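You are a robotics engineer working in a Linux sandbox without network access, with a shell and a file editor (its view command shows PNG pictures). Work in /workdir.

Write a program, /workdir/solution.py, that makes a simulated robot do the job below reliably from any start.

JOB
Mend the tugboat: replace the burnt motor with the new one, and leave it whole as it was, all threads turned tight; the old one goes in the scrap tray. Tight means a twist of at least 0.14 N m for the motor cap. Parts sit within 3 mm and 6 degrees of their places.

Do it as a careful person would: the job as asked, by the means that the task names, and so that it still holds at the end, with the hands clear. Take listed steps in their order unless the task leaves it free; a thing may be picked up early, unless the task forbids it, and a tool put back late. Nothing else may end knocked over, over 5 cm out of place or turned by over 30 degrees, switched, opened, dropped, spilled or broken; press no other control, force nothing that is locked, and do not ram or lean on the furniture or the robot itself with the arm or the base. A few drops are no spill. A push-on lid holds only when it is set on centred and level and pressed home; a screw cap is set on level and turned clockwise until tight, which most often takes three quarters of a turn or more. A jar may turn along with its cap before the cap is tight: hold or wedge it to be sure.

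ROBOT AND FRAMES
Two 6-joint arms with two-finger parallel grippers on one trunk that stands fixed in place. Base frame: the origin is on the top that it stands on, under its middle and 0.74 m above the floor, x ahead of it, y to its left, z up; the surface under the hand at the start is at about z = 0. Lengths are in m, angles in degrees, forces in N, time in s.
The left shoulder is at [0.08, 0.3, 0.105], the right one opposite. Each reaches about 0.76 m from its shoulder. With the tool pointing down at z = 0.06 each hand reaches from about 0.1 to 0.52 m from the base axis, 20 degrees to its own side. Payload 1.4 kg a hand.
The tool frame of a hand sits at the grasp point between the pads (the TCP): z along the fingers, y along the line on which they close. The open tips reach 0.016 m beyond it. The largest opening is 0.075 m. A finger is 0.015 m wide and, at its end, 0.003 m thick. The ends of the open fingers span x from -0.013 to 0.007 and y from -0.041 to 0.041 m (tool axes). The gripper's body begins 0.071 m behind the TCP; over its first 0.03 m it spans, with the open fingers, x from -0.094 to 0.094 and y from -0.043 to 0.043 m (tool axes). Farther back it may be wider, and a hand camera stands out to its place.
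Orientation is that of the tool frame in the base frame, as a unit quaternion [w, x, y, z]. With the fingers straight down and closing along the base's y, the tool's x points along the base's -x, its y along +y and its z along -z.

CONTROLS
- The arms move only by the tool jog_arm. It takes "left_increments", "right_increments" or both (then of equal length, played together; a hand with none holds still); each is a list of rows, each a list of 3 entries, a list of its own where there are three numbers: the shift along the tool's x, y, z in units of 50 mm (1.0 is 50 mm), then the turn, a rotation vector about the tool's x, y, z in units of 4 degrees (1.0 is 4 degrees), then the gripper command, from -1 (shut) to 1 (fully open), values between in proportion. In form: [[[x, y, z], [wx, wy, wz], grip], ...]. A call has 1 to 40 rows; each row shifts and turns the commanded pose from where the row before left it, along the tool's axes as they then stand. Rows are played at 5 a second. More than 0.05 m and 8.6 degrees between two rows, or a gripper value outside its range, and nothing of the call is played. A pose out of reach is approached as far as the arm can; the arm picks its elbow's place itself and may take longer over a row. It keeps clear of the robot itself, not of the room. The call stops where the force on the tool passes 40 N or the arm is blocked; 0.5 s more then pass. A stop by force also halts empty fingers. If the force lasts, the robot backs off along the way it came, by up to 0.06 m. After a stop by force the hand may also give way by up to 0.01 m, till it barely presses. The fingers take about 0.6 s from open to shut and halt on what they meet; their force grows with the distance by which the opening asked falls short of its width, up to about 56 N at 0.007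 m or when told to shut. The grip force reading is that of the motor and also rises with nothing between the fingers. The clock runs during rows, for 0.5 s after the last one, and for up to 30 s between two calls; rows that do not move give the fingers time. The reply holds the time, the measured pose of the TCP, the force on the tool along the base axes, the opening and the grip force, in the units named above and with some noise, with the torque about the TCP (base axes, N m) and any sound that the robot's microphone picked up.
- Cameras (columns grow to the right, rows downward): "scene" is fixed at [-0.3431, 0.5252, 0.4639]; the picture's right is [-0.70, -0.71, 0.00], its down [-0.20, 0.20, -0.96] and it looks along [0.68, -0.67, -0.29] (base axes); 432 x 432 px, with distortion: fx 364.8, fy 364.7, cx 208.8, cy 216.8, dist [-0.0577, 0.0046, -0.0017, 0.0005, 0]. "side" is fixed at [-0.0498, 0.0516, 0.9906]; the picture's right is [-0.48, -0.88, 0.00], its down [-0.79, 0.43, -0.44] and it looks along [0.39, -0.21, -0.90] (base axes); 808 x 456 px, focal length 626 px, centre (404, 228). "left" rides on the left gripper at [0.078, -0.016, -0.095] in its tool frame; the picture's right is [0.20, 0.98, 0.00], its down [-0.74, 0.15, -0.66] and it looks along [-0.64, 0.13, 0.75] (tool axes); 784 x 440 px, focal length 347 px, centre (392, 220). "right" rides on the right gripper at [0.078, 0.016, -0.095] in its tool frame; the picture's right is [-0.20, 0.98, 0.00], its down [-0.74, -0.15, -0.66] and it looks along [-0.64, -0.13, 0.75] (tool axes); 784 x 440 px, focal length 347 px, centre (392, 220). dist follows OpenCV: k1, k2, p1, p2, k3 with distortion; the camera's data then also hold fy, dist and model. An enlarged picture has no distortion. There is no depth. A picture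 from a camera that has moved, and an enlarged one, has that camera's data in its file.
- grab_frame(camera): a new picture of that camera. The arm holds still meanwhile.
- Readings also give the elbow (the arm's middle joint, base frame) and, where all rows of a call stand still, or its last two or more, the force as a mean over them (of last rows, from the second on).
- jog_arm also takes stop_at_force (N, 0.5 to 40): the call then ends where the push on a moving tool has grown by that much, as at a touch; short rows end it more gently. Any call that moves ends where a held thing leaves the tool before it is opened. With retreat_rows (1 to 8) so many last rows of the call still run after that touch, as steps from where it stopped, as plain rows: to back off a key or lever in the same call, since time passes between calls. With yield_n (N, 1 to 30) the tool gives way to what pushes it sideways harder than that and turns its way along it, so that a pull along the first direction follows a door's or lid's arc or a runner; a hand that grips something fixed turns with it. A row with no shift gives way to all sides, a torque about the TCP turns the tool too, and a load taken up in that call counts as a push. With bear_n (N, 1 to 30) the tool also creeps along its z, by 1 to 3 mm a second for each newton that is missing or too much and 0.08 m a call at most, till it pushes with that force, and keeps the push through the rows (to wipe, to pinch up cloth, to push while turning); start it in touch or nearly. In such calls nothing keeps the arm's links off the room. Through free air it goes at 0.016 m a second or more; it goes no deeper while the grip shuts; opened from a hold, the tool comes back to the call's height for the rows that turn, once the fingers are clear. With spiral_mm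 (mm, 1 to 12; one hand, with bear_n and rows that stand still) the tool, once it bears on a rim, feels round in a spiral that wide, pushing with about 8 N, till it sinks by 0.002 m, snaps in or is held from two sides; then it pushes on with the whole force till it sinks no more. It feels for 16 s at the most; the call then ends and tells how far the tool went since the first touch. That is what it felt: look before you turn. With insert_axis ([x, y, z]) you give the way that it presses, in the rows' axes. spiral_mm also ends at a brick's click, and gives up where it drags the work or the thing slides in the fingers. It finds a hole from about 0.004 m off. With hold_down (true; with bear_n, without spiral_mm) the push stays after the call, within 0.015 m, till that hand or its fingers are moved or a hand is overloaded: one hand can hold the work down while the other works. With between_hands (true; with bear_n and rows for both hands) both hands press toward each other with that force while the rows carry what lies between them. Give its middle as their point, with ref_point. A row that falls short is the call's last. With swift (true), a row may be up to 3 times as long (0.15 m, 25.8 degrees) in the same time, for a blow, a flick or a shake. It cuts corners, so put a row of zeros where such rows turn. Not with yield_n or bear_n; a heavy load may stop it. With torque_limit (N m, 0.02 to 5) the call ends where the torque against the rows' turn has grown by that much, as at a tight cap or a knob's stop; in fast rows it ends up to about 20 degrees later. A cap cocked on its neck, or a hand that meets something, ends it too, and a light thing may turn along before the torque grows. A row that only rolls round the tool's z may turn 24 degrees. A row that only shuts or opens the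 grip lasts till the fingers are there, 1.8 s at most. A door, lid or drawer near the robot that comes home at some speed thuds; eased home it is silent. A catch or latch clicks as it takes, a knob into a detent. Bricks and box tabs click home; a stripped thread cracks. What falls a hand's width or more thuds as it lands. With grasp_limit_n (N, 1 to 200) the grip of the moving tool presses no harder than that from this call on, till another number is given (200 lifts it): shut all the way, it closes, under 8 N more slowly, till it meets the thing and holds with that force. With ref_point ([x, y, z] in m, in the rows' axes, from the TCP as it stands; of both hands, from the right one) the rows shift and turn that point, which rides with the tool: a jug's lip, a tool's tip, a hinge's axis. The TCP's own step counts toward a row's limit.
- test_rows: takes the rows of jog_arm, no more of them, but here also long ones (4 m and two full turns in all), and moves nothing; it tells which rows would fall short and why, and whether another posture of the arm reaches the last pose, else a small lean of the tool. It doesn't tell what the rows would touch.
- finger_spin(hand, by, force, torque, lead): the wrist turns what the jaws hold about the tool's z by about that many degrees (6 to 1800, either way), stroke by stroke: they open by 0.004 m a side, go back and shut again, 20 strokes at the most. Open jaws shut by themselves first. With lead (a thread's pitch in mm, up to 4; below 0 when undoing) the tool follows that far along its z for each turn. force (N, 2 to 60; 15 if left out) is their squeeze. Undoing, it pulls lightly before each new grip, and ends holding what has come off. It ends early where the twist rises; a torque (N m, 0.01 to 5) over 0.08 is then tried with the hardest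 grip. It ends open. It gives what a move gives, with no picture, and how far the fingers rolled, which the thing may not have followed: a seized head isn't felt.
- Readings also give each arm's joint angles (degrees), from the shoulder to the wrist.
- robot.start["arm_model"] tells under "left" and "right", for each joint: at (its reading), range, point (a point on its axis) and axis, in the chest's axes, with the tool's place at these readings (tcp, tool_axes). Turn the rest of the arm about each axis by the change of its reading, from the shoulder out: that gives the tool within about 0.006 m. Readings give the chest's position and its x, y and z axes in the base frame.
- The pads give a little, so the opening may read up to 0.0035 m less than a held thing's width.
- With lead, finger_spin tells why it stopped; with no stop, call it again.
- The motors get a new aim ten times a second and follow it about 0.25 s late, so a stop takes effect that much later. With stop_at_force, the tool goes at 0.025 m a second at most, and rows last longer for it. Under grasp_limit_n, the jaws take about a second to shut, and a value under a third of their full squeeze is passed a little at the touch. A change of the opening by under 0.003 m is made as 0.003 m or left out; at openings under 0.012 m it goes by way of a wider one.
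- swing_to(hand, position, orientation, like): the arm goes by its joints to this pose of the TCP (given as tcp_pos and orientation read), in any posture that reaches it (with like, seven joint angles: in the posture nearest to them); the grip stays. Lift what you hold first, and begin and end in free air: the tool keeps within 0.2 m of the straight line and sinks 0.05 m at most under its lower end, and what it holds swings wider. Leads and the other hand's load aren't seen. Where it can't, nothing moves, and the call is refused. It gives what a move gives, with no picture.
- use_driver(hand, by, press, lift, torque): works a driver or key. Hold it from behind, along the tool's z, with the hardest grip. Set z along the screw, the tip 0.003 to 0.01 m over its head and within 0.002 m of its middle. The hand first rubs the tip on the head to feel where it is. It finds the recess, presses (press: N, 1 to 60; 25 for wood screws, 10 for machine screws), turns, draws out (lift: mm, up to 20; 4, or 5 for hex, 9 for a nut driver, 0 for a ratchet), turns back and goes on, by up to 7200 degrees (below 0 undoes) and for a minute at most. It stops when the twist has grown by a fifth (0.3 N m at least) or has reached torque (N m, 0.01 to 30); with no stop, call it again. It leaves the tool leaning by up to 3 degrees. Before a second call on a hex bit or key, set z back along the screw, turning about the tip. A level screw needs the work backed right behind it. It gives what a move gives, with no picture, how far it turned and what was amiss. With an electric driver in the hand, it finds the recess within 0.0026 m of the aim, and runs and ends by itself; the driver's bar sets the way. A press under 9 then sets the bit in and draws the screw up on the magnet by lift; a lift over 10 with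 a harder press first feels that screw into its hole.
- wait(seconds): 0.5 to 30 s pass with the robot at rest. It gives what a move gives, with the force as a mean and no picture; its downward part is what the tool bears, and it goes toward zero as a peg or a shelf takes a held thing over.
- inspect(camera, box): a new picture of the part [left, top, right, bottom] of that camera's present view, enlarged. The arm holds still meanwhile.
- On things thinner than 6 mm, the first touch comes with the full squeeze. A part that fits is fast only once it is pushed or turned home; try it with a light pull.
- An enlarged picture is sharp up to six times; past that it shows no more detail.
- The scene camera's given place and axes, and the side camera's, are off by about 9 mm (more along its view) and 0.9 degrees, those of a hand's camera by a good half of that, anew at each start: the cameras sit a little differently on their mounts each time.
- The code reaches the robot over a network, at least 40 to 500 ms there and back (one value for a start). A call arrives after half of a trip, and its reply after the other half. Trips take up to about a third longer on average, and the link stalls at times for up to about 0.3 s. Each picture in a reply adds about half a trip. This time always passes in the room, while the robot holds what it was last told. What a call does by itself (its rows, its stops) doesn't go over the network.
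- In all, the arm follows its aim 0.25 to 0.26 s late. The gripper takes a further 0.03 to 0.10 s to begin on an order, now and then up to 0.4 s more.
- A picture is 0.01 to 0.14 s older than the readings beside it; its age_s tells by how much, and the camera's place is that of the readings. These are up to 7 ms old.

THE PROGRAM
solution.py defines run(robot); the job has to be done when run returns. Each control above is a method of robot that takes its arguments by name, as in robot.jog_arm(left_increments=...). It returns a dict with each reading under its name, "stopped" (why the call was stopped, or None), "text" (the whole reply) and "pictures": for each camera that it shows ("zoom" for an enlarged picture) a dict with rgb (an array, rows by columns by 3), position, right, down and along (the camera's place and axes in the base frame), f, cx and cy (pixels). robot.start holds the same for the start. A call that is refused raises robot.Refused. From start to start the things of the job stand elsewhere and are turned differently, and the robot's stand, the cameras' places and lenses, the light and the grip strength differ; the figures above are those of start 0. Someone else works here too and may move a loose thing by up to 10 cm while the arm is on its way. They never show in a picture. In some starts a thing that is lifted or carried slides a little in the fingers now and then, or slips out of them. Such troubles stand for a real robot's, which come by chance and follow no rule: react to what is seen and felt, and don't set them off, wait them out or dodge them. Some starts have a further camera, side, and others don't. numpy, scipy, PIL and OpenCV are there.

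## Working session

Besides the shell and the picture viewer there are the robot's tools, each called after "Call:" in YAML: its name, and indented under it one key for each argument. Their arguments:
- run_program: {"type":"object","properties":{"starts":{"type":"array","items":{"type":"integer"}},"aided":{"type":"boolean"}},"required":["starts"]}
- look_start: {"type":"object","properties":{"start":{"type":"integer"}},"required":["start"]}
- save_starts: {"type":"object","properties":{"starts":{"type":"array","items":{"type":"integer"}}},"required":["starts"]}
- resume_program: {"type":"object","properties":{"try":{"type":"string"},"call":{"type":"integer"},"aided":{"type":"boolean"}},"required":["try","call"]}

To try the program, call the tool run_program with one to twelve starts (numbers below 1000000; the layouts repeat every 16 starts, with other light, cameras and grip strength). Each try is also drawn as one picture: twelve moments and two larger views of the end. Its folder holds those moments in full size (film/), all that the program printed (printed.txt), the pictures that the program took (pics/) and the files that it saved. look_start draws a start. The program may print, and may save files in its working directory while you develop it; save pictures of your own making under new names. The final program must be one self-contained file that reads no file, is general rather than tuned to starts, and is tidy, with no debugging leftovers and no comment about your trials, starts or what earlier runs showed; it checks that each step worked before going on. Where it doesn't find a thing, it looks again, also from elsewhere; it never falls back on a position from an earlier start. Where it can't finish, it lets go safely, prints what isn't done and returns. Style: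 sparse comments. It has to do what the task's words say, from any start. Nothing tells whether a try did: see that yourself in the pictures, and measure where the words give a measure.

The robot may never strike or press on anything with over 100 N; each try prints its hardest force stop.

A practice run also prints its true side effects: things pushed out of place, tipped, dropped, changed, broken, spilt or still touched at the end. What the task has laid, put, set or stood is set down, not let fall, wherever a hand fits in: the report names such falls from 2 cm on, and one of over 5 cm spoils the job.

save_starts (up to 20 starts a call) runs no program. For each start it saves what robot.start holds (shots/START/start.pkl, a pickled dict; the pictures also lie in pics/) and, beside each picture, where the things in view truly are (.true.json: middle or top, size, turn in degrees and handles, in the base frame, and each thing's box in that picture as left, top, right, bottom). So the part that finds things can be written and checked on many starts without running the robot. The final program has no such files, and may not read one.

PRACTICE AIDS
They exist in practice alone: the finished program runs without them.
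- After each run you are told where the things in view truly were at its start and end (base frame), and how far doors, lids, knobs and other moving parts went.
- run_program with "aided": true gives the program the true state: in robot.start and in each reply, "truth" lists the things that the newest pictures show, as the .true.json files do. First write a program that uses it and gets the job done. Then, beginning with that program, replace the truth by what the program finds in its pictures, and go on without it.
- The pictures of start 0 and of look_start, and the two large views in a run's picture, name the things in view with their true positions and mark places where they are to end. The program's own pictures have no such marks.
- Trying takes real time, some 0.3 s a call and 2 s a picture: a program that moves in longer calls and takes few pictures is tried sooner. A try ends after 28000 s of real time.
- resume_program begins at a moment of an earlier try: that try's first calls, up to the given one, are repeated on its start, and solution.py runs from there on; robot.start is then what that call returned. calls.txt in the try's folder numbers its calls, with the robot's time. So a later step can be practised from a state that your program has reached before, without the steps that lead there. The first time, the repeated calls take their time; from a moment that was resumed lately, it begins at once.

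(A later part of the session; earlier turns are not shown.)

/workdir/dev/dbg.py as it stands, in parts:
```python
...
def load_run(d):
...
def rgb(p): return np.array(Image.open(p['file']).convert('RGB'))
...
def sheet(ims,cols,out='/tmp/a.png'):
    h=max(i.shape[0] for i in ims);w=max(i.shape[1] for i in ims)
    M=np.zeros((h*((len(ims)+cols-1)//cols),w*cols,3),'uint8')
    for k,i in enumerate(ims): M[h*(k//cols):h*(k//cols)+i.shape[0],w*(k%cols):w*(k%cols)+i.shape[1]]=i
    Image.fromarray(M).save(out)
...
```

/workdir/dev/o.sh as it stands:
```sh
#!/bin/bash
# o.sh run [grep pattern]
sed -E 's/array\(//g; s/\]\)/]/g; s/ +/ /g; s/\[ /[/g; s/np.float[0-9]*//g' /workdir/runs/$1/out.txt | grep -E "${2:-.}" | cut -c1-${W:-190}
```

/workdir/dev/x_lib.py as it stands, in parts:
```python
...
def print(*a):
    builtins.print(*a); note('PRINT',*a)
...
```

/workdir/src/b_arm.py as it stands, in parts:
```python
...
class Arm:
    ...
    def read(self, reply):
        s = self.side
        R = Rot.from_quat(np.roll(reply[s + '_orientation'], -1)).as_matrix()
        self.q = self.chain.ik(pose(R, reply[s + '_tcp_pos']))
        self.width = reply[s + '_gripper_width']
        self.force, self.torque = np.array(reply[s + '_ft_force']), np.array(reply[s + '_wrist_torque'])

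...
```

```bash
cd /workdir; cat src/c_vis.py src/d_model.py
```

```text
# Pictures

ANY = (np.nan,) * 3
OPPONENT = np.array([[0.33, 1.0, 0.5], [0.33, -1.0, 0.5], [0.33, 0.0, -1.0]], np.float32)


class Solid:
    """A convex body of one colour."""

    def __init__(self, corners, colour=ANY, edges=True):
        self.v, self.colour, self.edges = np.asarray(corners, float) / 1000, colour, edges
        faces = ConvexHull(self.v).equations
        self.planes = faces[np.unique(faces.round(5), axis=0, return_index=True)[1]]

    def placed(self, T):
        normals = self.planes[:, :3] @ T[:3, :3].T
        return normals, self.planes[:, 3] - normals @ T[:3, 3]

    def depth(self, T, rays):
        """Depth at which each ray from the origin enters the body placed at T."""
        normals, offsets = self.placed(T)
        slope = rays @ normals.T
        t = -offsets / np.where(abs(slope) < 1e-12, 1e-12, slope)
        enter, leave = np.where(slope < 0, t, -np.inf).max(1), np.where(slope >= 0, t, np.inf).min(1)
        return np.where((enter < leave) & (enter > 0), enter, np.inf)


class View:
    """A picture, with the bodies (in the camera's frame) that may hide what is looked for."""

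    def __init__(self, img, f, centre, blocks=()):
        self.img, self.f, self.c, self.blocks = img, f, centre, list(blocks)
        self.size = np.array(img.shape[1::-1])
        self.soft = cv2.GaussianBlur(img, (0, 0), 0.7)

    def shrunk(self, k):
        k = max(1, int(round(k)))
        img = cv2.resize(self.img, None, fx=1 / k, fy=1 / k, interpolation=cv2.INTER_AREA)
        return View(img, self.f / k, (self.c + 0.5) / k - 0.5, self.blocks)

    def pixels(self, P):
        return P[..., :2] / np.maximum(P[..., 2:], 1e-3) * self.f + self.c

    def rays(self, uv):
        return np.concatenate([(uv - self.c) / self.f, np.ones(uv.shape[:-1] + (1,))], -1)

    def inside(self, uv, margin=3):
        return ((uv >= margin) & (uv < self.size - margin)).all(-1)

    def sample(self, uv, img=None):
        return cv2.remap(self.soft if img is None else img, uv.astype(np.float32), None, cv2.INTER_LINEAR,
                         borderMode=cv2.BORDER_REPLICATE)

    def hidden(self, margin):
        """Mask of the pixels within a margin of the blocking bodies."""
        mask = np.zeros(self.img.shape[:2], np.uint8)
        for solid, T in self.blocks:
            P = apply(T, solid.v)
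            if P[:, 2].max() > 0:
                cv2.fillConvexPoly(mask, cv2.convexHull(np.clip(self.pixels(P), -1e5, 1e5).astype(np.int32)), 1)
        return cv2.dilate(mask, np.ones((2 * margin + 1,) * 2, np.uint8))


def step_score(inner, outer, step):
    """The share of an expected colour step that two colours show; any contrast counts for ANY."""
    seen, wanted = (inner - outer) @ OPPONENT, step @ OPPONENT
    size, contrast = norm(wanted, axis=-1), norm(seen, axis=-1)
    along = (seen * wanted).sum(-1) / size
    across = np.sqrt(np.maximum(contrast ** 2 - along ** 2, 0))
    return np.where(np.isnan(size), 0.4 * np.tanh(contrast / 0.15), (along - 0.5 * across) / size)


class Outline:
    """Points on the visible silhouettes of a model, each with the colour step expected there."""

    def __init__(self, view, model, T, ground, spacing=4.0):
        found = [np.zeros((0, 6))]
        for k, solid in enumerate(model):
            P = apply(T, solid.v)
            if not solid.edges or P[:, 2].min() < 0.01:
                continue
            uv = view.pixels(P)
            a = cv2.convexHull(uv.astype(np.float32), returnPoints=False).ravel()
            b = np.roll(a, -1)
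            side = uv[b] - uv[a]
            length = np.hypot(*side.T) + 1e-9
            ends = np.cumsum(length)
            n = int(np.clip(ends[-1] / spacing, 8, 400))
            at = (np.arange(n) + 0.5) * ends[-1] / n
            i = np.searchsorted(ends, at)
            f = 1 - (ends[i] - at) / length[i]
            f = f * P[a[i], 2] / (f * P[a[i], 2] + (1 - f) * P[b[i], 2])
            points = solid.v[a[i]] + f[:, None] * (solid.v[b[i]] - solid.v[a[i]])
            found.append(np.c_[points, side[i, 1] / length[i], -side[i, 0] / length[i], np.full(n, k)])
        found = np.concatenate(found)
        found = found[view.inside(view.pixels(apply(T, found[:, :3])))]
        points, normals, owner = found[:, :3], found[:, 3:5], found[:, 5]
        P = apply(T, points)
        across = np.array([-0.4, -1.6, 0.4, 1.6])[:, None, None]
        rays = view.rays(view.pixels(P) + across * normals).reshape(-1, 3)
        scene = [(solid, T) for solid in model] + view.blocks
        depths = np.array([s.depth(at, rays) for s, at in scene] + [np.full(len(rays), 1e3)])
        hit, depth = depths.argmin(0).reshape(4, -1), depths.min(0).reshape(4, -1)
        colour = np.array([s.colour for s in model] + [ANY] * len(view.blocks) + [ground])[hit]
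        step = colour[0] - colour[2]
        mixed = (abs(colour[::2] - colour[1::2]).sum(-1) > 0.05).any(0)
        ok = (hit[0] == owner) & (depth[2] > P[:, 2] - 0.0015) & ~mixed & ~(norm(step, axis=1) < 0.12)
        self.points, self.normals, self.step, self.owner = points[ok], normals[ok], step[ok], owner[ok]

    def match(self, view, T, reach):
        """The best edge along each normal, and how far it can be trusted."""
        uv = view.pixels(apply(T, self.points))
        k = np.arange(-reach - 2, reach + 2.01, 0.5)
        profile = view.sample(uv[:, None] + k[:, None] * self.normals[:, None])
        score = step_score(profile[:, :-4], profile[:, 4:], self.step[:, None])
        before, at, after, k = score[:, :-2], score[:, 1:-1], score[:, 2:], k[3:-3]
        worth = np.where((at >= before) & (at > after), at, 0) * np.exp(-0.5 * (k / (reach + 0.5)) ** 2)
        best = np.arange(len(uv)), worth.argmax(1)
        a, b, c = before[best], at[best], after[best]
        away = k[best[1]] + np.clip(0.25 * (a - c) / np.minimum(a - 2 * b + c, -1e-9), -1, 1)
        level = max(np.percentile(b, 70), 0.15)
        trust = np.where((worth[best] > 0) & (b > 0.25 * level), np.minimum(b / level, 1), 0)
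        return uv + away[:, None] * self.normals, trust

    def misfit(self, view, T, edges):
        P = apply(T, self.points)
        pull = np.c_[self.normals, -(self.normals * P[:, :2]).sum(1) / P[:, 2]] * view.f / P[:, 2:] @ T[:3, :3]
        return ((edges - view.pixels(P)) * self.normals).sum(1), np.c_[pull, np.cross(self.points, pull)]


class Fit:
    """The pose near a guess (camera frame) that lays a model's outline on the picture's edges, with
    the share and the count of the points that meet an edge, and whether every piece in sight has some."""

    def __init__(self, view, model, guess, spread, ground, start, reaches):
        prior = np.linalg.inv(spread)
        self.T, self.spread, self.share, self.count, self.whole = start, spread, 0.0, 0, False
        T = start
        for reach in reaches:
            outline = Outline(view, model, T, ground)
            if len(outline.points) < 12:
                return
            for _ in range(2):
                edges, trust = outline.match(view, T, reach)
                for _ in range(3):
                    miss, J = outline.misfit(view, T, edges)
                    w = trust / (1 + (miss / (0.4 * reach)) ** 2) ** 2 / max(1.0, 0.3 * reach) ** 2
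                    H = J.T @ (J * w[:, None]) + prior
                    T = twist(T, np.linalg.solve(H, J.T @ (w * miss) - prior @ untwist(guess, T)))
        good = (trust > 0) & (abs(miss) < 1.0)
        self.T, self.spread, self.share, self.count = T, np.linalg.inv(H), good.mean(), good.sum()
        pieces = [good[outline.owner == k] for k in range(len(model))]
        self.whole = self.share > 0.75 or all(piece.mean() > 0.1 for piece in pieces if len(piece) >= 15)
        note(keep=(self, view, outline, good))


def slide(view, model, T, ground, reach):
    """Turns the line of sight by up to reach pixels onto the best edges; gives a score and the pose."""
    outline = Outline(view, model, T, ground, 6.0)
    if len(outline.points) < 10:
        return 0.0, T
    uv = view.pixels(apply(T, outline.points))
    blurred = cv2.GaussianBlur(view.img, (0, 0), 1.3)
    k = np.arange(-(reach // 2), reach // 2 + 1) * 2.0
    moves = np.stack(np.meshgrid(k, k), -1).reshape(-1, 2)
    at, n = uv[:, None] + moves, 2 * outline.normals[:, None]
    score = step_score(view.sample(at - n, blurred), view.sample(at + n, blurred), outline.step[:, None])
    score = np.clip(score, 0, 0.35).sum(0) / (len(uv) + 5)
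    a, b = view.rays(uv.mean(0)), view.rays(uv.mean(0) + moves[score.argmax()])
    return score.max(), pose(rotv(np.cross(a, b) / norm(a) / norm(b))) @ T


def coloured_blobs(view, size, channel):
    """Middles of the patches in which one colour channel stands out, the largest first."""
    main, b, c = np.roll(np.moveaxis(view.soft, -1, 0), -channel, 0)
    mask = (main - np.maximum(b, c) > 0.12 * (main + b + c) + 0.02) & (view.hidden(2) == 0)
    mask = cv2.morphologyEx(mask.astype(np.uint8), cv2.MORPH_OPEN, np.ones((5, 5), np.uint8))
    _, _, stats, middles = cv2.connectedComponentsWithStats(mask)
    return [middles[i] for i in np.argsort(-stats[:, 4]) if i and stats[i, 4] > size ** 2]


def small_blobs(view, size):
    """Middles of the patches of about that many pixels that have edges all round, the clearest first."""
    img = np.sqrt(view.soft) @ OPPONENT
    free = view.hidden(3) == 0
    gx, gy = (cv2.Sobel(img, -1, *d) * free[..., None] for d in ((1, 0), (0, 1)))
    xx, xy, yy = (cv2.GaussianBlur(p.sum(-1), (0, 0), 0.4 * size) for p in (gx * gx, gx * gy, gy * gy))
    weakest = xx + yy - np.hypot(xx - yy, 2 * xy)
    top = cv2.dilate(weakest, np.ones((int(size),) * 2, np.uint8))
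    rows, cols = np.nonzero(free & (weakest == top) & (weakest > 2 * np.median(np.r_[0, weakest[free]])))
    return list(np.c_[cols, rows][np.argsort(-weakest[rows, cols])].astype(float))


# Models

TAN, DARK, STEEL, RED = (0.78, 0.66, 0.44), (0.2, 0.2, 0.2), (0.7, 0.7, 0.72), (0.72, 0.17, 0.16)
WHITE, CREAM, LIGHT, GREY = (0.8, 0.78, 0.74), (0.75, 0.73, 0.68), (0.9, 0.88, 0.84), (0.55, 0.54, 0.5)
YELLOW, BRASS, ORANGE, BROWN = (0.75, 0.52, 0.06), (0.65, 0.5, 0.12), (0.75, 0.35, 0.1), (0.25, 0.17, 0.14)
MAT, BLUE, GLASS = (0.35, 0.45, 0.55), (0.1, 0.25, 0.65), (0.15, 0.3, 0.5)


def prism(outline, z0, z1):
    return [(x, y, z) for z in (z0, z1) for x, y in outline]


def box(x0, x1, y0, y1, z0, z1):
    return prism([(x0, y0), (x1, y0), (x1, y1), (x0, y1)], z0, z1)


def ring(r, z, x=0, y=0, n=32):
    return [(x + r * np.cos(a), y + r * np.sin(a), z) for a in np.arange(n) * 2 * np.pi / n]


def drum(r, z0, z1, x=0, y=0, n=32):
    return ring(r, z0, x, y, n) + ring(r, z1, x, y, n)


def boat_model():
    """The open boat in its cradle; the origin is on the table under the well, x points to the bow."""
    half = [(-90.8, 15.7), (-85.2, 27.8), (-72, 35.4), (-30, 37.4), (20.2, 37.4), (52, 33.4), (77.5, 21.6), (95.3, 5.8)]
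    deck = np.array([(x, -y) for x, y in half] + [(98.5, 0)] + half[::-1])
    out = (np.roll(deck, -1, 0) - deck) @ [[0, -1], [1, 0]]
    out /= norm(out, axis=1)[:, None]
    rail = deck + 2.85 * (out + np.roll(out, 1, 0)) / (1 + (out * np.roll(out, 1, 0)).sum(1))[:, None]
    parts = [Solid(box(-112.1, 112.1, -55.8, 55.8, 0, 9.7), STEEL),
             Solid(prism(deck, 43, 44), TAN), Solid(prism(rail, 40.8, 43.9), DARK),
             Solid(prism(rail * 0.97, 39, 40) + prism(rail * [0.8, 0.5], 14, 15), RED, False),
             Solid(drum(20.15, 44, 55.4), WHITE), Solid(drum(16.3, 55.4, 66), WHITE), Solid(drum(12.75, 66, 66.02), GREY)]
    for s in (-1, 1):
        for x0, x1, y0, y1, x2, y2 in ((s * 29.15, s * 32.5, -20.4, 20.4, s * 29.45, 20.4),
                                       (-29.15, 29.15, s * 20.45, s * 23.45, 29.15, s * 20.75)):
            parts += [Solid(box(x0, x1, y0, y1, 47.3, 47.31) + box(x0, x2, y0, y2, 49.05, 49.06), LIGHT),
                      Solid(box(x0, x1, y0, y1, 44, 47.3), GREY, False)]
        parts += [Solid(drum(3.7, 9.7, 11.6, x, s * 50.4, 12), DARK) for x in (-106.7, 106.7)]
        for x in (-56.35, 50.3):
            parts += [Solid(box(x - 6, x + 6, s * 32.2, s * 50.2, 45, 48.7), STEEL),
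                      Solid(box(x - 6, x + 6, s * 42, s * 50.2, 9.7, 45), STEEL, False)]
    for x in (-72.4, 76.5):
        parts += [Solid(drum(4.1, 53, 54, x, 0, 12), DARK), Solid(drum(3, 44, 53, x, 0, 8), DARK, False)]
    bulk = [box(-112, 112, -56, 56, 0, 10), prism(rail[::2], 0, 47), drum(21, 0, 56, n=8), drum(17, 0, 66, n=8)]
    bulk += [box(x - 6, x + 6, -50, 50, 0, 49) for x in (-56, 50)] + [box(x - 4, x + 4, -4, 4, 0, 54) for x in (-72, 76)]
    return parts, [Solid(b) for b in bulk]


def cabin_model():
    parts = [Solid(box(-37, 37, -27, 27, 45.4, 47.9), RED),
             Solid(box(-35.6, 35.6, -25.1, 25.1, 0, 45.4) + box(-35, 35, -25.7, 25.7, 0, 45.4), WHITE),
             Solid(ring(10.1, 47.9, -15.2) + ring(9.3, 66, -15.2), YELLOW), Solid(drum(9.35, 66, 72, -15.2), DARK)]
    parts += [Solid(box(35.5, 35.9, y - 5.95, y + 5.95, 27.4, 38.8), GLASS) for y in (-14.7, 0, 14.7)]
    return parts, [Solid(box(-37, 37, -27, 27, 0, 48)), Solid(drum(10.5, 48, 72, -15, n=8))]


def cap_model():
    parts = [Solid(drum(19.6, 0, 27.5) + ring(18.4, 29), BLUE)]
    return parts, [Solid(drum(20.5, 0, 29, n=8))]


def motor_model(can, end):
    """The origin is at the pinion's tip."""
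    parts = [Solid(drum(2.8, 0.3, 7, n=12)), Solid(ring(11.3, 7) + drum(12, 7.7, 28.6), can),
             Solid(drum(12, 28.6, 32.9) + ring(11.3, 33.6), end), Solid(drum(4, 33.6, 35.2, n=16), BRASS)]
    return parts, [Solid(drum(12.5, 7, 35, n=8)), Solid(drum(3, 0, 7, n=4))]


def tray_model():
    parts = [Solid(box(-50, 50, -37, 37, 0, 22) + box(-47, 47, -40, 40, 0, 22), ORANGE)]
    walls = [box(-50, 50, s * 36, s * 40, 0, 22) for s in (-1, 1)] + [box(s * 46, s * 50, -40, 40, 0, 22) for s in (-1, 1)]
    return parts, [Solid(b) for b in walls + [box(-50, 50, -40, 40, 0, 4)]]


def leaflet_model(x0, x1):
    """A leaning sheet with its foot on the x axis, solid down to the table; fingertips may pass its toe."""
    return Solid([(x, y, z) for x in (x0, x1) for y, z in ((14, 0), (14, 24), (152, 267), (195, 267), (195, 0))])


def hand_model(width, slack=0.0):
    tip = [(7, 0, 16), (7, 2.8, 16.5), (-4.2, 0, 16.4), (-4.2, 2, 15.4), (7.3, 0, -11.3), (7.3, 7.5, -11.3),
           (-45, 0, -32), (-45, 2, -34)]
    root = [(7.3, 0.5, -11.3), (7.3, 7.5, -11.3), (-45, 0.5, -33), (7.7, 22.5, -48), (7.7, 0.5, -48),
            (-60, 1, -48), (-60, 8, -48)]
    parts = [Solid(box(-100, 9, -70, 70, -90, -58), DARK, False)]
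    for s in (-1, 1):
        for shape in (tip, root, box(-62, 8, 0, 23, -64, -48)):
            corners = [(x, s * (width * 500 + 0.16 + y + (slack if y > 1 else -slack)), z + slack) for x, y, z in shape]
            parts.append(Solid(corners, DARK, shape in (tip, root)))
    return parts


def hand_balls(width, eye):
    """Balls (x, y, z, radius) that stand for the hand, its camera and its line of sight."""
    finger = [(7, 3, 16, 0), (-5, 2, 16, 0), (7, 5, 2, 0), (-20, 2, 0, 1), (7, 8, -12, 1), (-32, 2, -14, 2),
              (-45, 3, -27, 3), (7, 15, -30, 2), (-20, 8, -30, 2), (7, 23, -48, 3), (-25, 15, -48, 3), (-60, 8, -40, 3)]
    balls = [(x, s * (width * 500 + y), z, r) for x, y, z, r in finger for s in (-1, 1)]
    balls += [(x, y, z, 4) for x, z in ((-96, -50), (-75, -47), (-45, -62), (-20, -62), (6, -62), (6, -90), (-96, -72))
              for y in (-43, -21, 0, 21, 43)]
    balls += [(-46, 0, -110, 33), (-46, 0, -140, 33), (-44, 0, -170, 42), (25, 0, -118, 18), (55, 0, -118, 18)]
    sight = [[*eye[:3, 3] * k, 0.003] for k in (0.3, 0.5, 0.7)]
    return np.r_[np.array(balls) / 1000, sight, [[*apply(eye, [0, 0, -0.014]), 0.023]]]


TRUNK = [((0, 0, 0), (0, 0, 0.015), 0.056), ((0, 0, 0), (0, 0, 0.1), 0.042), ((0, 0, 0.1), (-0.12, 0, 0.55), 0.03)]
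GUARDED = [((0, 0, 0), (0, 0, 0.05), 0.068)] + [((0.05, y, 0), (0.05, y, 0.014), 0.125) for y in (-0.3, 0.3)]
```

```bash
cd /workdir; cat src/a_geo.py; cat dev/x_lib.py; cat dev/dbg.py
```

```text
"""Replaces the burnt motor of the tugboat. Lengths in m (model corners in mm), angles in degrees."""
import cv2
import numpy as np
from scipy.sparse.csgraph import shortest_path
from scipy.spatial import ConvexHull
from scipy.spatial.transform import Rotation as Rot


class Trouble(Exception):
    """The job cannot go on."""


class Mishap(Trouble):
    """A step went wrong and can be tried again."""


# Geometry

def rotv(v):
    v = np.asarray(v, float)
    a = np.sqrt(v @ v)
    if a < 1e-12:
        return np.eye(3)
    x, y, z = v / a
    K = np.array([[0, -z, y], [z, 0, -x], [-y, x, 0]])
    return np.eye(3) + np.sin(a) * K + (1 - np.cos(a)) * K @ K


def logr(R):
    return Rot.from_matrix(R).as_rotvec()


def about(axis, deg):
    a = np.radians(deg)
    i, j = (axis + 1) % 3, (axis + 2) % 3
    R = np.zeros(np.shape(a) + (3, 3))
    R[..., axis, axis] = 1
    R[..., i, i] = R[..., j, j] = np.cos(a)
    R[..., j, i] = np.sin(a)
    R[..., i, j] = -np.sin(a)
    return R


def rx(deg):
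    return about(0, deg)


def ry(deg):
    return about(1, deg)


def rz(deg):
    return about(2, deg)


def pose(R=np.eye(3), p=(0, 0, 0)):
    T = np.zeros(np.broadcast_shapes(np.shape(R)[:-2], np.shape(p)[:-1]) + (4, 4))
    T[..., :3, :3], T[..., :3, 3], T[..., 3, 3] = R, p, 1
    return T


def shift(x=0.0, y=0.0, z=0.0):
    return pose(p=np.stack(np.broadcast_arrays(x, y, z), -1))


def inv(T):
    R = np.swapaxes(T[..., :3, :3], -1, -2)
    return pose(R, -(R @ T[..., :3, 3:])[..., 0])


def apply(T, P):
    P = np.asarray(P, float)
    return P @ np.swapaxes(T[..., :3, :3], -1, -2) + (T[..., None, :3, 3] if P.ndim > 1 else T[..., :3, 3])


def twist(T, x):
    return T @ pose(rotv(x[3:]), x[:3])


def untwist(A, B):
    D = inv(A) @ B
    return np.r_[D[:3, 3], logr(D[:3, :3])]


def gap(A, B):
    """Distance and angle between two poses."""
    x = untwist(A, B)
    return norm(x[:3]), np.degrees(norm(x[3:]))


def between(A, B, step=0.01, turn=5.0):
    d, a = gap(A, B)
    x = untwist(A, B)
    return np.array([twist(A, x * s) for s in np.linspace(0, 1, int(max(d / step, a / turn)) + 2)])


def jacobian(f, n):
    """How the pose f(x) twists with each of the n entries of x."""
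    T = f(np.zeros(n))
    return np.array([untwist(T, f(1e-5 * e)) / 1e-5 for e in np.eye(n)]).T


def heading(v):
    return np.degrees(np.arctan2(v[..., 1], v[..., 0]))


def wrap(deg):
    return (deg + 180) % 360 - 180


norm = np.linalg.norm
DOWN = np.diag([-1.0, 1.0, -1.0])


class Chain:
    """A swivel, three hinges in one plane and a two-joint wrist, measured off the arm model."""

    def __init__(self, model, chest):
        keep = norm(model['axis'], axis=1) > 0.5
        points, axes = np.array(model['point'])[keep] + chest, np.array(model['axis'])[keep]
        sign = np.where([1, 0, 0, 0, 1, 1], np.sign(axes[0, 2]), 1)
        mid = np.array([0, 0, 0, 0, 90, 0])
        at = (np.array(model['at'])[keep] - mid) * sign + mid
        self.lo, self.hi = np.sort((np.array(model['range'])[keep].T - mid) * sign + mid, 0)
        self.base = points[0] * [1, 1, 0]
        wrist = points[4] + axes[4] * ((points[5] - points[4]) @ axes[4])
        flat = (np.array([*points[1:4], wrist]) - self.base) @ rz(at[0]) @ [1, 0, 1j]
        self.shoulder = flat[0]
        self.links = np.diff(flat) * np.exp(1j * np.radians(np.cumsum(at[1:4])))
        self.tip = (model['tcp'] + chest - wrist) @ self.axes(at)

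    @staticmethod
    def axes(q):
        return rz(q[..., 0]) @ ry(q[..., 1:4].sum(-1) - 180) @ rx(90 - q[..., 4]) @ rz(-q[..., 5]) @ DOWN

    def bones(self, q):
        """Shoulder, elbow, wrist hinge and wrist."""
        steps = self.links * np.exp(-1j * np.radians(np.cumsum(q[..., 1:4], -1)))
        flat = self.shoulder + np.cumsum(np.concatenate([0 * steps[..., :1], steps], -1), -1)
        a = np.radians(q[..., :1])
        return self.base + np.stack([flat.real * np.cos(a), flat.real * np.sin(a), flat.imag], -1)

    def fk(self, q):
        R = self.axes(q)
        return pose(R, self.bones(q)[..., 3, :] + R @ self.tip)

    def ik(self, T):
        """Joint angles with the elbow up; NaN where the pose is too far."""
        R = T[..., :3, :3]
        wrist = T[..., :3, 3] - R @ self.tip - self.base
        swivel = heading(wrist)
        M = rz(-swivel) @ R @ DOWN
        pitch = np.degrees(np.arctan2(M[..., 0, 2], M[..., 2, 2])) + 180
        side = 90 + np.degrees(np.arcsin(np.clip(M[..., 1, 2], -1, 1)))
        roll = -np.degrees(np.arctan2(M[..., 1, 0], M[..., 1, 1]))
        upper, fore, last = self.links
        w = np.hypot(wrist[..., 0], wrist[..., 1]) + 1j * wrist[..., 2] - self.shoulder
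        w = w - last * np.exp(-1j * np.radians(pitch))
        cos = (abs(w) ** 2 + abs(upper) ** 2 - abs(fore) ** 2) / (2 * abs(w) * abs(upper))
        arm = w / abs(w) * abs(upper) * np.exp(1j * np.arccos(np.where(abs(cos) < 1, cos, np.nan)))
        lift = np.degrees(np.angle(upper * arm.conj()))
        bend = np.degrees(np.angle(fore * (w - arm).conj())) - lift
        return np.stack([swivel, lift, wrap(bend - 90) + 90, wrap(pitch - lift - bend), side, roll], -1)

    def room(self, q):
        """Least distance of the joints from their limits."""
        return np.nan_to_num(np.minimum(q - self.lo, self.hi - q).min(-1), nan=-90)


import pickle, time, builtins, traceback, warnings, copy
np.set_printoptions(precision=2,suppress=True,linewidth=220,legacy='1.25')
_f=open('out.txt','w'); _G=None
def note(*a,keep=None):
    if a and isinstance(a[0],str) and a[0] in('seated','stroked','insert','set','clasp','measure') and _G.truth:
        key='cap' if a[0]=='stroked' else a[1]; t=[v for k,v in _G.truth.items() if key in k]
        if t: a+=('TRUE',t[0]['n'],t[0].get('centre'),t[0].get('tilt'),t[0].get('foot_top_z'))
    if keep is None: builtins.print(f'[{_G.n}]' if _G else '',*a,file=_f,flush=True)
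    if a and a[0]=='STEP': _G.save(a[1])
def print(*a):
    builtins.print(*a); note('PRINT',*a)
class Spy:
    def __init__(s, robot):
        s.robot=robot; s.start=dict(robot.start); s.Refused=robot.Refused; s.log=[]; s.n=0; s.job=None; s.truth={}; s.t0=time.time()
    def state(s):
        j=s.job; ix=lambda o: None if o is None else (j.things+j.arms).index(o)
        return dict(arms=[{k:(ix(v) if k=='load' else copy.copy(v)) for k,v in a.__dict__.items() if k not in('robot','chain','glimpses')} for a in j.arms],
            things=[(ix(t.on),t.local,t.last) for t in j.things],doubt=j.doubt.copy(),open=j.boat.model is j.boat.hull,busy=ix(j.busy),fixtures=[(f.v,T) for f,T in j.fixtures])
    def save(s,name):
        pickle.dump(dict(s.state(),seen=s.job.chart.seen,bare=s.job.chart.bare,step=name,model=s.start['arm_model']),open(f'state{s.n}.pkl','wb'))
        note('real',round(time.time()-s.t0),'cpu',round(time.process_time()))
    def __getattr__(s,name):
        def call(**kw):
            t=time.time(); r=getattr(s.robot,name)(**kw); s.n+=1
            d={k:v for k,v in r.items() if k!='pictures'}
            d['pictures']={c:{k:v for k,v in p.items() if k!='rgb'} for c,p in (r.get('pictures') or {}).items()}
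            s.log.append(dict(n=s.n,name=name,kw=kw,r=d,real=time.time()-t,state=s.state() if d['pictures'] and s.job else None))
            for t in r.get('truth') or []: s.truth[t['name']]=dict(t,n=s.n)
            if 'left_tcp_pos' in r:
                extra=[l for l in r['text'].split('\n') if not l.startswith(('left_','right_','chest','time','right joints','left joints'))]
                if r['stopped'] or 'heard' in r['text'] or 'short' in r['text']: note('  robot:',' | '.join(extra)[:300])
            return r
        return call
def restore(j,d):
    every=j.things+j.arms; at=lambda i: None if i is None else every[i]
    for a,x in zip(j.arms,d['arms']): a.__dict__.update(x); a.load=at(x['load'])
    for t,(on,local,last) in zip(j.things,d['things']): t.on,t.local,t.last=at(on),local,last
    j.doubt,j.busy,j.fixtures=d['doubt'],at(d['busy']),[(Solid(v*1000),T) for v,T in d['fixtures']]
    j.boat.model=j.boat.hull if d.get('open',j.cabin.on is not j.boat or j.old.on is not j.boat) else Boat().model
    if 'seen' in d: j.chart.seen,j.chart.bare=d['seen'],d['bare']
_run,_Job=run,Job
class Job(_Job):
    def __init__(s,g):
        d=pickle.load(open('/workdir/runs/'+RESUME,'rb')) if RESUME else None
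        if d: g.start['arm_model']=d['model']; g.start['pictures']=pickle.load(open('/workdir/shots/1/start.pkl','rb'))['pictures']
        super().__init__(g); g.job=s; s.first=None
        if d: restore(s,d); s.first=d['step']
    def steps(s):
        L=super().steps(); names=[n for n,_ in L]
        return L[names.index(s.first) if s.first else 0:LAST]
def run(robot):
    global _G
    g=_G=Spy(robot)
    try: _run(g)
    except Exception: print(traceback.format_exc())
    g.save('end'); pickle.dump(g.log,open('log.pkl','wb'))
import json,pickle,glob,os,time,warnings
KEEP=[]; QUIET=False
def note(*a,keep=None):
    if keep is not None: KEEP.append(keep); del KEEP[:-400]
    elif not QUIET: print(*a)
for _n in sorted(glob.glob('/workdir/src/[a-y]_*.py')): exec(compile(open(_n).read(),_n,'exec'))
from PIL import Image
np.set_printoptions(precision=2,suppress=True,linewidth=200,legacy='1.25')
warnings.simplefilter('ignore')
def load_run(d):
    d=d if os.path.isdir(d) else '/workdir/runs/'+d
    log=pickle.load(open(d+'/log.pkl','rb'))
    files=sorted((f for f in glob.glob(d+'/pics/*.png') if not os.path.basename(f).startswith('000')),key=lambda f:int(os.path.basename(f).split('_')[0]))
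    n=sum(len(l['r']['pictures']) for l in log); files=files[-n:]
    out=[];last=None;k=0
    for l in log:
        if 'left_tcp_pos' in l['r']: last=l['r']
        for c,p in l['r']['pictures'].items():
            p=dict(p); p['file']=files[k]; k+=1
            out.append((l,last,p))
    return log,out
def rgb(p): return np.array(Image.open(p['file']).convert('RGB'))
def paint(view,scale=1):
    o=(np.clip(view.img/np.percentile(view.img,99),0,1)**0.8*255).astype('uint8')
    return cv2.resize(o,None,fx=scale,fy=scale,interpolation=cv2.INTER_CUBIC)
def draw(k,width=None):
    fit,view,outline,good=k; scale=(width or view.size[0])/view.size[0]; o=paint(view,scale)
    for p,g in zip(view.pixels(apply(fit.T,outline.points)),good):
        cv2.circle(o,tuple(((p+0.5)*scale*16-8).astype(int)),16,(0,255,0) if g else (255,0,255),-1,cv2.LINE_AA,4)
    return o
def wire(o,view,scene,scale=1,col=(0,255,255)):
    for s,T in scene:
        P=apply(T,s.v)
        if P[:,2].min()<0.001: continue
        hull=cv2.convexHull(((view.pixels(P)+0.5)*scale-0.5).astype('f4'))
        cv2.polylines(o,[(hull*16).astype('i4')],True,col,1,cv2.LINE_AA,4)
def sheet(ims,cols,out='/tmp/a.png'):
    h=max(i.shape[0] for i in ims);w=max(i.shape[1] for i in ims)
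    M=np.zeros((h*((len(ims)+cols-1)//cols),w*cols,3),'uint8')
    for k,i in enumerate(ims): M[h*(k//cols):h*(k//cols)+i.shape[0],w*(k%cols):w*(k%cols)+i.shape[1]]=i
    Image.fromarray(M).save(out)
def truth(n):
    out={}
    for f in glob.glob(f'/workdir/shots/{n}/pics/*.true.json'):
        for t in json.load(open(f))['things']: out[t['name']]=t
    return out
class Fake:
    def __init__(s,start): s.start=start; s.Refused=Exception
def restore(j,d):
    every=j.things+j.arms; at=lambda i: None if i is None else every[i]
    for a,x in zip(j.arms,d['arms']): a.__dict__.update(x); a.load=at(x['load'])
    for t,(on,local,last) in zip(j.things,d['things']): t.on,t.local,t.last=at(on),local,last
    j.doubt,j.busy,j.fixtures=d['doubt'],at(d['busy']),[(Solid(v*1000),T) for v,T in d['fixtures']]
    j.boat.model=j.boat.hull if d.get('open',j.cabin.on is not j.boat or j.old.on is not j.boat) else Boat().model
    if 'seen' in d: j.chart.seen,j.chart.bare=d['seen'],d['bare']
def job_of(run):
    st=pickle.load(open('/workdir/shots/1/start.pkl','rb'))
    fs=sorted(glob.glob(f'/workdir/runs/{run}/state*.pkl'),key=lambda f:int(f.split('state')[-1][:-4]))
    d=pickle.load(open(fs[-1],'rb')); st['arm_model']=d['model']
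    j=Job(Fake(st)); restore(j,d); return j
def at_call(j,pics,n,but=()):
    l,last,p=[x for x in pics if x[0]['n']==n][0]
    restore(j,l['state']); arm=[a for a in j.arms if a.side==l['kw']['camera']][0]
    view=View(np.float32(rgb(p))*arm.gain,p['f'],np.array([p['cx'],p['cy']])-0.5)
    return arm,view
def plot(series,w=520,h=380,title=''):
    o=np.full((h,w,3),255,'uint8'); X=np.concatenate([s[0] for s in series]); Y=np.concatenate([s[1] for s in series])
    x0,x1,y0,y1=X.min(),X.max()+1e-9,Y.min(),Y.max()+1e-9
    px=lambda x,y:(int(35+(x-x0)/(x1-x0)*(w-45)),int(h-20-(y-y0)/(y1-y0)*(h-40)))
    for lo,hi,ax in((x0,x1,0),(y0,y1,1)):
        st=10**np.floor(np.log10((hi-lo)/3)); st*=5 if (hi-lo)/st>20 else 2 if (hi-lo)/st>10 else 1
        for t in np.arange(np.ceil(lo/st),hi/st)*st:
            a,b=(px(t,y0),px(t,y1)) if ax==0 else (px(x0,t),px(x1,t)); cv2.line(o,a,b,(220,220,220),1)
            cv2.putText(o,f'{t:.3g}',(a[0]-10,h-5) if ax==0 else (0,a[1]+4),0,0.35,(0,0,0),1,cv2.LINE_AA)
    for k,s in enumerate(series):
        col=[(0,0,200),(220,0,0),(0,150,0),(200,120,0),(150,0,150),(0,150,150)][k%6]; P=[px(x,y) for x,y in zip(*s[:2])]
        for p in P: cv2.circle(o,p,2,col,-1,cv2.LINE_AA)
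        if len(s)>2: cv2.polylines(o,[np.array(P)],False,col,1,cv2.LINE_AA)
    cv2.putText(o,title,(45,14),0,0.5,(0,0,0),1,cv2.LINE_AA); return o
```

```bash
cd /workdir; ls runs/040_start98 runs/040_start98/film | head -50; grep -n "STEP\|PRINT" runs/040_start98/out.txt; wc -l runs/040_start98/out.txt
```

```text
runs/040_start98:
calls.txt
film
film.png
log.pkl
out.txt
pics
printed.txt
solution.py
state0.pkl
state131.pkl
state17.pkl
state171.pkl
state265.pkl
state47.pkl

runs/040_start98/film:
00_0s.png
01_25s.png
02_52s.png
03_72s.png
04_95s.png
05_137s.png
06_175s.png
07_233s.png
08_279s.png
09_330s.png
10_418s.png
11_488s.png
1:[0] STEP find the boat, the tray and the new motor
21:[17] STEP take the cabin off
49:[47] STEP take the cap off
102:[131] STEP put the burnt motor in the tray
120:[148] PRINT Trying again: the burnt motor slipped out of the fingers.
139:[171] STEP put the new motor in
143:[174] PRINT Trying again: the new motor is not where it was.
249:[264] PRINT Stopped: the new motor was not found. Not done: put the new motor in; screw the cap on tight; put the cabin back.
250 runs/040_start98/out.txt
```

```bash
cd /workdir; W=220 dev/o.sh 040_start98 | sed -n '1,21p;100,150p'; sed -n 140,152p runs/040_start98/calls.txt | cut -c1-200
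```

```text
[0] STEP find the boat, the tray and the new motor
[0] real 0 cpu 0
[8] eye right 0.78 174 [0.18 4.88 -7.39 -7.15 -8.55 4.17]
[8] search boat [(0.08, [243., 112.]), (0.05, [390., 44.]), (0.04, [300., -71.])]
[8] try boat 0.84 227
[8] see boat 0.84 227 [-30.3 0.5 -1.1 -14.1 31.5 -33.4]
[8] see boat 0.82 221 [-0. 0. -0. 0.2 0.1 -0.1]
[8] search tray [(0.32, [308., -58.])]
[9] try tray 0.71 178
[9] see tray 0.71 178 [0.8 0.6 4.3 -11.5 -5.4 -54.4]
[9] search new motor [(0.25, [61., 153.]), (0.25, [62., 153.]), (0.2, [23., 64.]), (0.2, [25., 167.]), (0.18, [437., -9.]), (0.18, [-46., -13.]), (0.18, [67., 199.]), (0.17, [-21., 78.]), (0.16, [-96., 26.]), (0.15, [-78
[10] try new motor 0.28 59
[11] try new motor 0.87 191
[11] see new motor 0.87 191 [2.7 -3.9 5. -14. 3.1 -3.3]
[14] eye left 0.82 159 [-1.05 -0.19 0.09 -2.15 -6.8 -1.85]
[14] see boat 0.94 336 [-12.3 -20.8 2.1 -26.3 10.6 71.5]
[14] look [0.06 0.23 -0. ] right 0.32 [50. -10. 83. 85. 41. 76.]
[17] see boat 0.87 300 [6.8 -12.3 7.2 -0.6 8. -1.2]
[17] clutter [[[-272.0, 12.0], [-194.0, -89.0], [-135.0, -45.0], [-213.0, 57.0]], [[-196.0, -138.0], [-126.0, -138.0], [-126.0, -104.0], [-196.0, -104.0]]]
[17] leaflet [11.7 95.28] [-0.04 0.4 ]
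[17] STEP take the cabin off
[128] set cap [1.76 -0.93 -4.85 -7.46 -5.97 2.49] [2. -3.5 7.7] TRUE 128 [0.36, 0.041, 0.015] 0 [0.0, 0.029]
[131] see cap 0.75 155 [0.1 -0.7 -3.4 -0.9 1.8 -3.4]
[131] STEP put the burnt motor in the tray
[131] real 297 cpu 24
[131] choose burnt motor left 1 1 1.2 0.8 25
[134] see boat 0.88 374 [-1. -0.4 2. -0. -0.5 8. ]
[135] measure burnt motor 0.87 107 [-0.3 -0.1 0.2 2. 3.9 1.5] TRUE 135 [0.217, 0.132, 0.063] 0 [0.046, 0.081]
[137] see boat 0.84 415 [-0.1 -0.3 0.2 -0.2 0.5 0.9]
[138] measure burnt motor 0.89 109 [-0.1 -0. 0. 0.9 -0.8 -1.3] TRUE 138 [0.217, 0.132, 0.063] 0 [0.046, 0.081]
[138] steer burnt motor [-1.12 -0.17 0.65] 0.3
[140] see boat 0.85 445 [0.1 -0.9 0.5 -0.5 -1.9 0.8]
[141] measure burnt motor 0.87 102 [0.3 0.1 -0.2 0.2 -1.7 -1. ] TRUE 141 [0.217, 0.132, 0.063] 0 [0.046, 0.081]
[141] steer burnt motor [-0.05 -1.21 1.62] 0.5
[143] see boat 0.85 445 [-0.1 0.2 -0.2 1.1 0.7 1. ]
[144] measure burnt motor 0.87 103 [0.1 0.1 -0. 0.8 -0.5 0.1] TRUE 144 [0.217, 0.132, 0.063] 0 [0.046, 0.081]
[144] steer burnt motor [0.41 -0.37 0.48] 0.3
[145] clasp burnt motor 0.0226 0.0241 TRUE 145 [0.217, 0.132, 0.063] 0 [0.046, 0.081]
[147] measure burnt motor 0.96 162 [0.2 -0.3 -1.4 -10.3 0. -5.7] TRUE 147 [0.216, 0.133, 0.095] 0 [0.077, 0.112]
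[147] target burnt motor 1.0 [298.52 -57.58 5.86]
[148] robot: stopped in row 5 (left hand): the held thing left the tool; the commanded pose is now the measured one
[148] PRINT Trying again: the burnt motor slipped out of the fingers.
[150] look [0.23 0.11 0. ] left 0.17 [-8. -17. 114. 81. 124. -66.]
[152] see boat 0.94 552 [-1.2 0.7 -0.9 0.3 2.2 4.5]
[152] search burnt motor [(0.25, [75., 105.]), (0.22, [351., -45.]), (0.2, [287., 287.]), (0.2, [273., -2.]), (0.18, [263., -8.]), (0.17, [409., 17.]), (0.16, [32., 199.]), (0.16, [369., 58.]), (0.16, [64., 166.]), (0.11
[153] try burnt motor 0.89 83
[153] see burnt motor 0.89 83 [0.4 0.3 0.6 4.3 -3.7 -0. ]
[153] choose burnt motor left 15 1 2.9 2.5 25
[156] see burnt motor 0.75 104 [-2.8 -5.4 3.3 -12.4 6.4 -1.2]
[158] see burnt motor 0.76 65 [0.7 -0.2 0.3 3.4 3.3 0.4]
[158] steer burnt motor [-1.27 1.4 -0.07] 1.0
[160] see burnt motor 0.74 68 [0.3 -0. -0. -0.7 3.9 0.2]
[160] steer burnt motor [0.69 0.25 -0.32] 0.6
[161] clasp burnt motor 0.0226 0.0241 TRUE 152 [-0.009, 0.38, 0.012] 90 [-0.004, 0.028]
[163] measure burnt motor 0.82 135 [0.7 -0.2 0.1 -3.1 -10.5 8.1] TRUE 152 [-0.009, 0.38, 0.012] 90 [-0.004, 0.028]
[163] target burnt motor 0.9 [297.28 -56.39 5.86]
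[165] see tray 0.91 99 [0.5 -3.8 -5.1 2.7 4.6 -7. ]
[166] measure burnt motor 0.89 150 [-0.1 0. 0.1 2.7 3.2 4.2] TRUE 152 [-0.009, 0.38, 0.012] 90 [-0.004, 0.028]
[168] set burnt motor [-1. 1.01 0.91 2.27 4.5 -3.51] [2.6 -2.9 9.8] TRUE 152 [-0.009, 0.38, 0.012] 90 [-0.004, 0.028]
[171] see burnt motor 0.84 171 [-0.3 -0. 2.5 -12.4 4.3 -2.9]
[171] STEP put the new motor in
[171] real 367 cpu 34
[171] choose new motor left 14 1 2.8 2.0 1
[174] unseen new motor 0.14 27
[174] PRINT Trying again: the new motor is not where it was.
[176] look [0.08 0.1 0. ] left 0.37 [-43. -15. 112. 82. 122. -52.]
[178] see boat 0.81 240 [-0.3 -2. 0.4 -6.4 -0.4 2.7]
[178] search new motor [(0.2, [278., -89.]), (0.18, [78., -191.]), (0.15, [29., -49.]), (0.14, [24., 60.]), (0.14, [175., 19.]), (0.13, [208., 346.]), (0.12, [118., 348.]), (0.12, [-17., 106.]), (0.12, [46., 210.]), (0.1
[179] try new motor 0.39 32
[180] try new motor 0.31 69
[181] try new motor 0.39 37
[181] look [0.13 0.05 -0. ] left 0.13 [-33. -3. 108. 82. 122. -44.]
140 281.7 s grab_frame
141 282.2 s inspect
142 284.1 s jog_arm
143 284.2 s grab_frame
144 284.6 s inspect
145 286.7 s jog_arm
146 288.8 s jog_arm
147 288.9 s inspect
148 292.1 s jog_arm
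149 293.6 s jog_arm
150 295.8 s jog_arm
151 300.3 s jog_arm
152 300.3 s grab_frame
```

View /workdir/runs/040_start98/film.png

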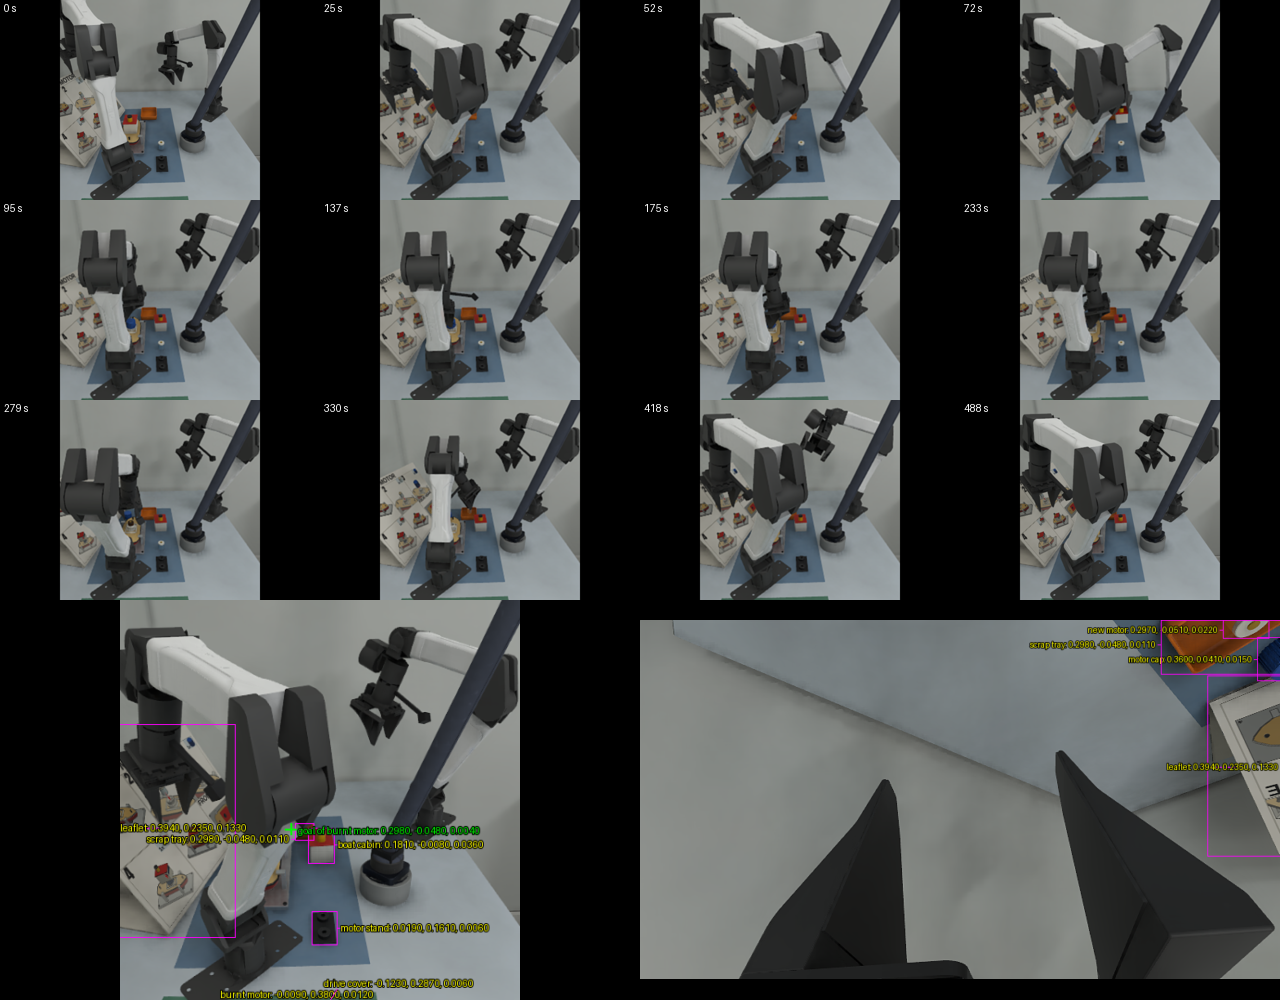

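```bash
cd /workdir/dev; cat > /tmp/t.py <<'E'
exec(open('/workdir/dev/dbg.py').read())
log,pics=load_run('040_start98')
for l in log:
    if 145<=l['n']<=152:
        r=l['r']
        print(l['n'],l['name'],{k:(np.round(r[k],3) if k in r else None) for k in ('time','left_tcp_pos','left_gripper_width','left_grip_force')}, r.get('stopped'))
        if l['n']==148:
            for row in l['kw']['left_increments']: print('   ',np.round(np.array(row[0])*50,1),np.round(np.array(row[1])*4,1),row[2])
            print(r['text'])
ims=[cv2.resize(rgb(p),(640,360)) for l,_,p in pics if l['n'] in (147,152,153,11)]
sheet(ims,2)
E
python3 /tmp/t.py
```

```text
145 jog_arm {'time': 286.7, 'left_tcp_pos': array([0.21, 0.13, 0.09]), 'left_gripper_width': 0.023, 'left_grip_force': 35.9} None
146 jog_arm {'time': 288.8, 'left_tcp_pos': array([0.21, 0.13, 0.12]), 'left_gripper_width': 0.023, 'left_grip_force': 36.4} None
147 inspect {'time': None, 'left_tcp_pos': None, 'left_gripper_width': None, 'left_grip_force': None} None
148 jog_arm {'time': 292.1, 'left_tcp_pos': array([0.22, 0.11, 0.15]), 'left_gripper_width': 0.0, 'left_grip_force': 35.3} stopped in row 5 (left hand): the held thing left the tool; the commanded pose is now the measured one
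    [ -4.9   0.2 -11.3] [-0.   0.6 -0.1] -1.0
    [ -6.8  -0.1 -13.3] [ 0. -0. -0.] -1.0
    [-15.6 -15.9   4.9] [ 4.5 -0.8  4.9] -1.0
    [-8.7 -6.3  5.4] [1.7 0.7 3.4] -1.0
    [-9.  -5.7  6.1] [1.7 0.6 3.4] -1.0
    [-9.3 -5.   6.8] [1.7 0.5 3.4] -1.0
    [-9.5 -4.2  7.5] [1.8 0.4 3.4] -1.0
    [-9.7 -3.4  8.2] [1.8 0.3 3.4] -1.0
    [-9.7 -2.6  8.8] [1.8 0.2 3.4] -1.0
    [-9.7 -1.8  9.5] [1.8 0.1 3.4] -1.0
    [-9.6 -0.9 10.1] [1.8 0.  3.4] -1.0
    [-9.3 -0.1 10.7] [ 1.8 -0.1  3.4] -1.0
    [-9.   0.7 11.3] [ 1.8 -0.2  3.3] -1.0
    [-8.6  1.5 11.9] [ 1.8 -0.3  3.3] -1.0
    [-8.1  2.3 12.4] [ 1.8 -0.4  3.3] -1.0
    [-7.5  3.  12.8] [ 1.8 -0.5  3.3] -1.0
    [-6.8  3.6 13.3] [ 1.7 -0.6  3.3] -1.0
    [-6.   4.2 13.7] [ 1.7 -0.7  3.3] -1.0
    [0. 0. 0.] [0. 0. 0.] -1.0
    [0. 0. 0.] [0. 0. 0.] -1.0
    [ 9.3 -1.  -5.1] [-0.5  1.6 -1.7] -1.0
time: 292.1
left_tcp_pos: [0.222, 0.1126, 0.1471]
left_orientation: [0.227, 0.296, 0.924, -0.087]
left_ft_force: [-0.5, 0.5, -0.3]
left_wrist_torque: [-0.01, -0.02, -0.02]
left_gripper_width: 0.0
left_grip_force: 35.3
left_joint angles: [50.4, -21.4, 0.0, 118.6, 55.2, 95.4, 13.5]
left_elbow: [0.011, 0.359, 0.3511]
right_tcp_pos: [0.2224, -0.3001, 0.2186]
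right_orientation: [0.203, 0.001, 0.979, 0.004]
right_ft_force: [0.0, -0.6, 0.2]
right_wrist_torque: [-0.01, 0.03, 0.02]
right_gripper_width: 0.0751
right_grip_force: 0.1
right_joint angles: [-0.6, -30.1, 0.0, 104.6, 82.1, 89.4, -0.3]
right_elbow: [-0.0518, -0.2989, 0.333]
left joints allow a turn about the tool's z of: [140.0, -110.0]
chest position: [0.0, -0.0, 0.105]
chest axes: [[1.0, 0.0, 0.0], [0.0, 1.0, 0.0], [0.0, 0.0, 1.0]]
stopped in row 5 (left hand): the held thing left the tool; the commanded pose is now the measured one
149 jog_arm {'time': 293.6, 'left_tcp_pos': array([0.22, 0.11, 0.15]), 'left_gripper_width': 0.042, 'left_grip_force': 0.1} None
150 jog_arm {'time': 295.8, 'left_tcp_pos': array([0.22, 0.11, 0.18]), 'left_gripper_width': 0.042, 'left_grip_force': 0.1} None
151 jog_arm {'time': 300.3, 'left_tcp_pos': array([0.22, 0.15, 0.2 ]), 'left_gripper_width': 0.042, 'left_grip_force': 0.0} None
152 grab_frame {'time': None, 'left_tcp_pos': None, 'left_gripper_width': None, 'left_grip_force': None} None
```

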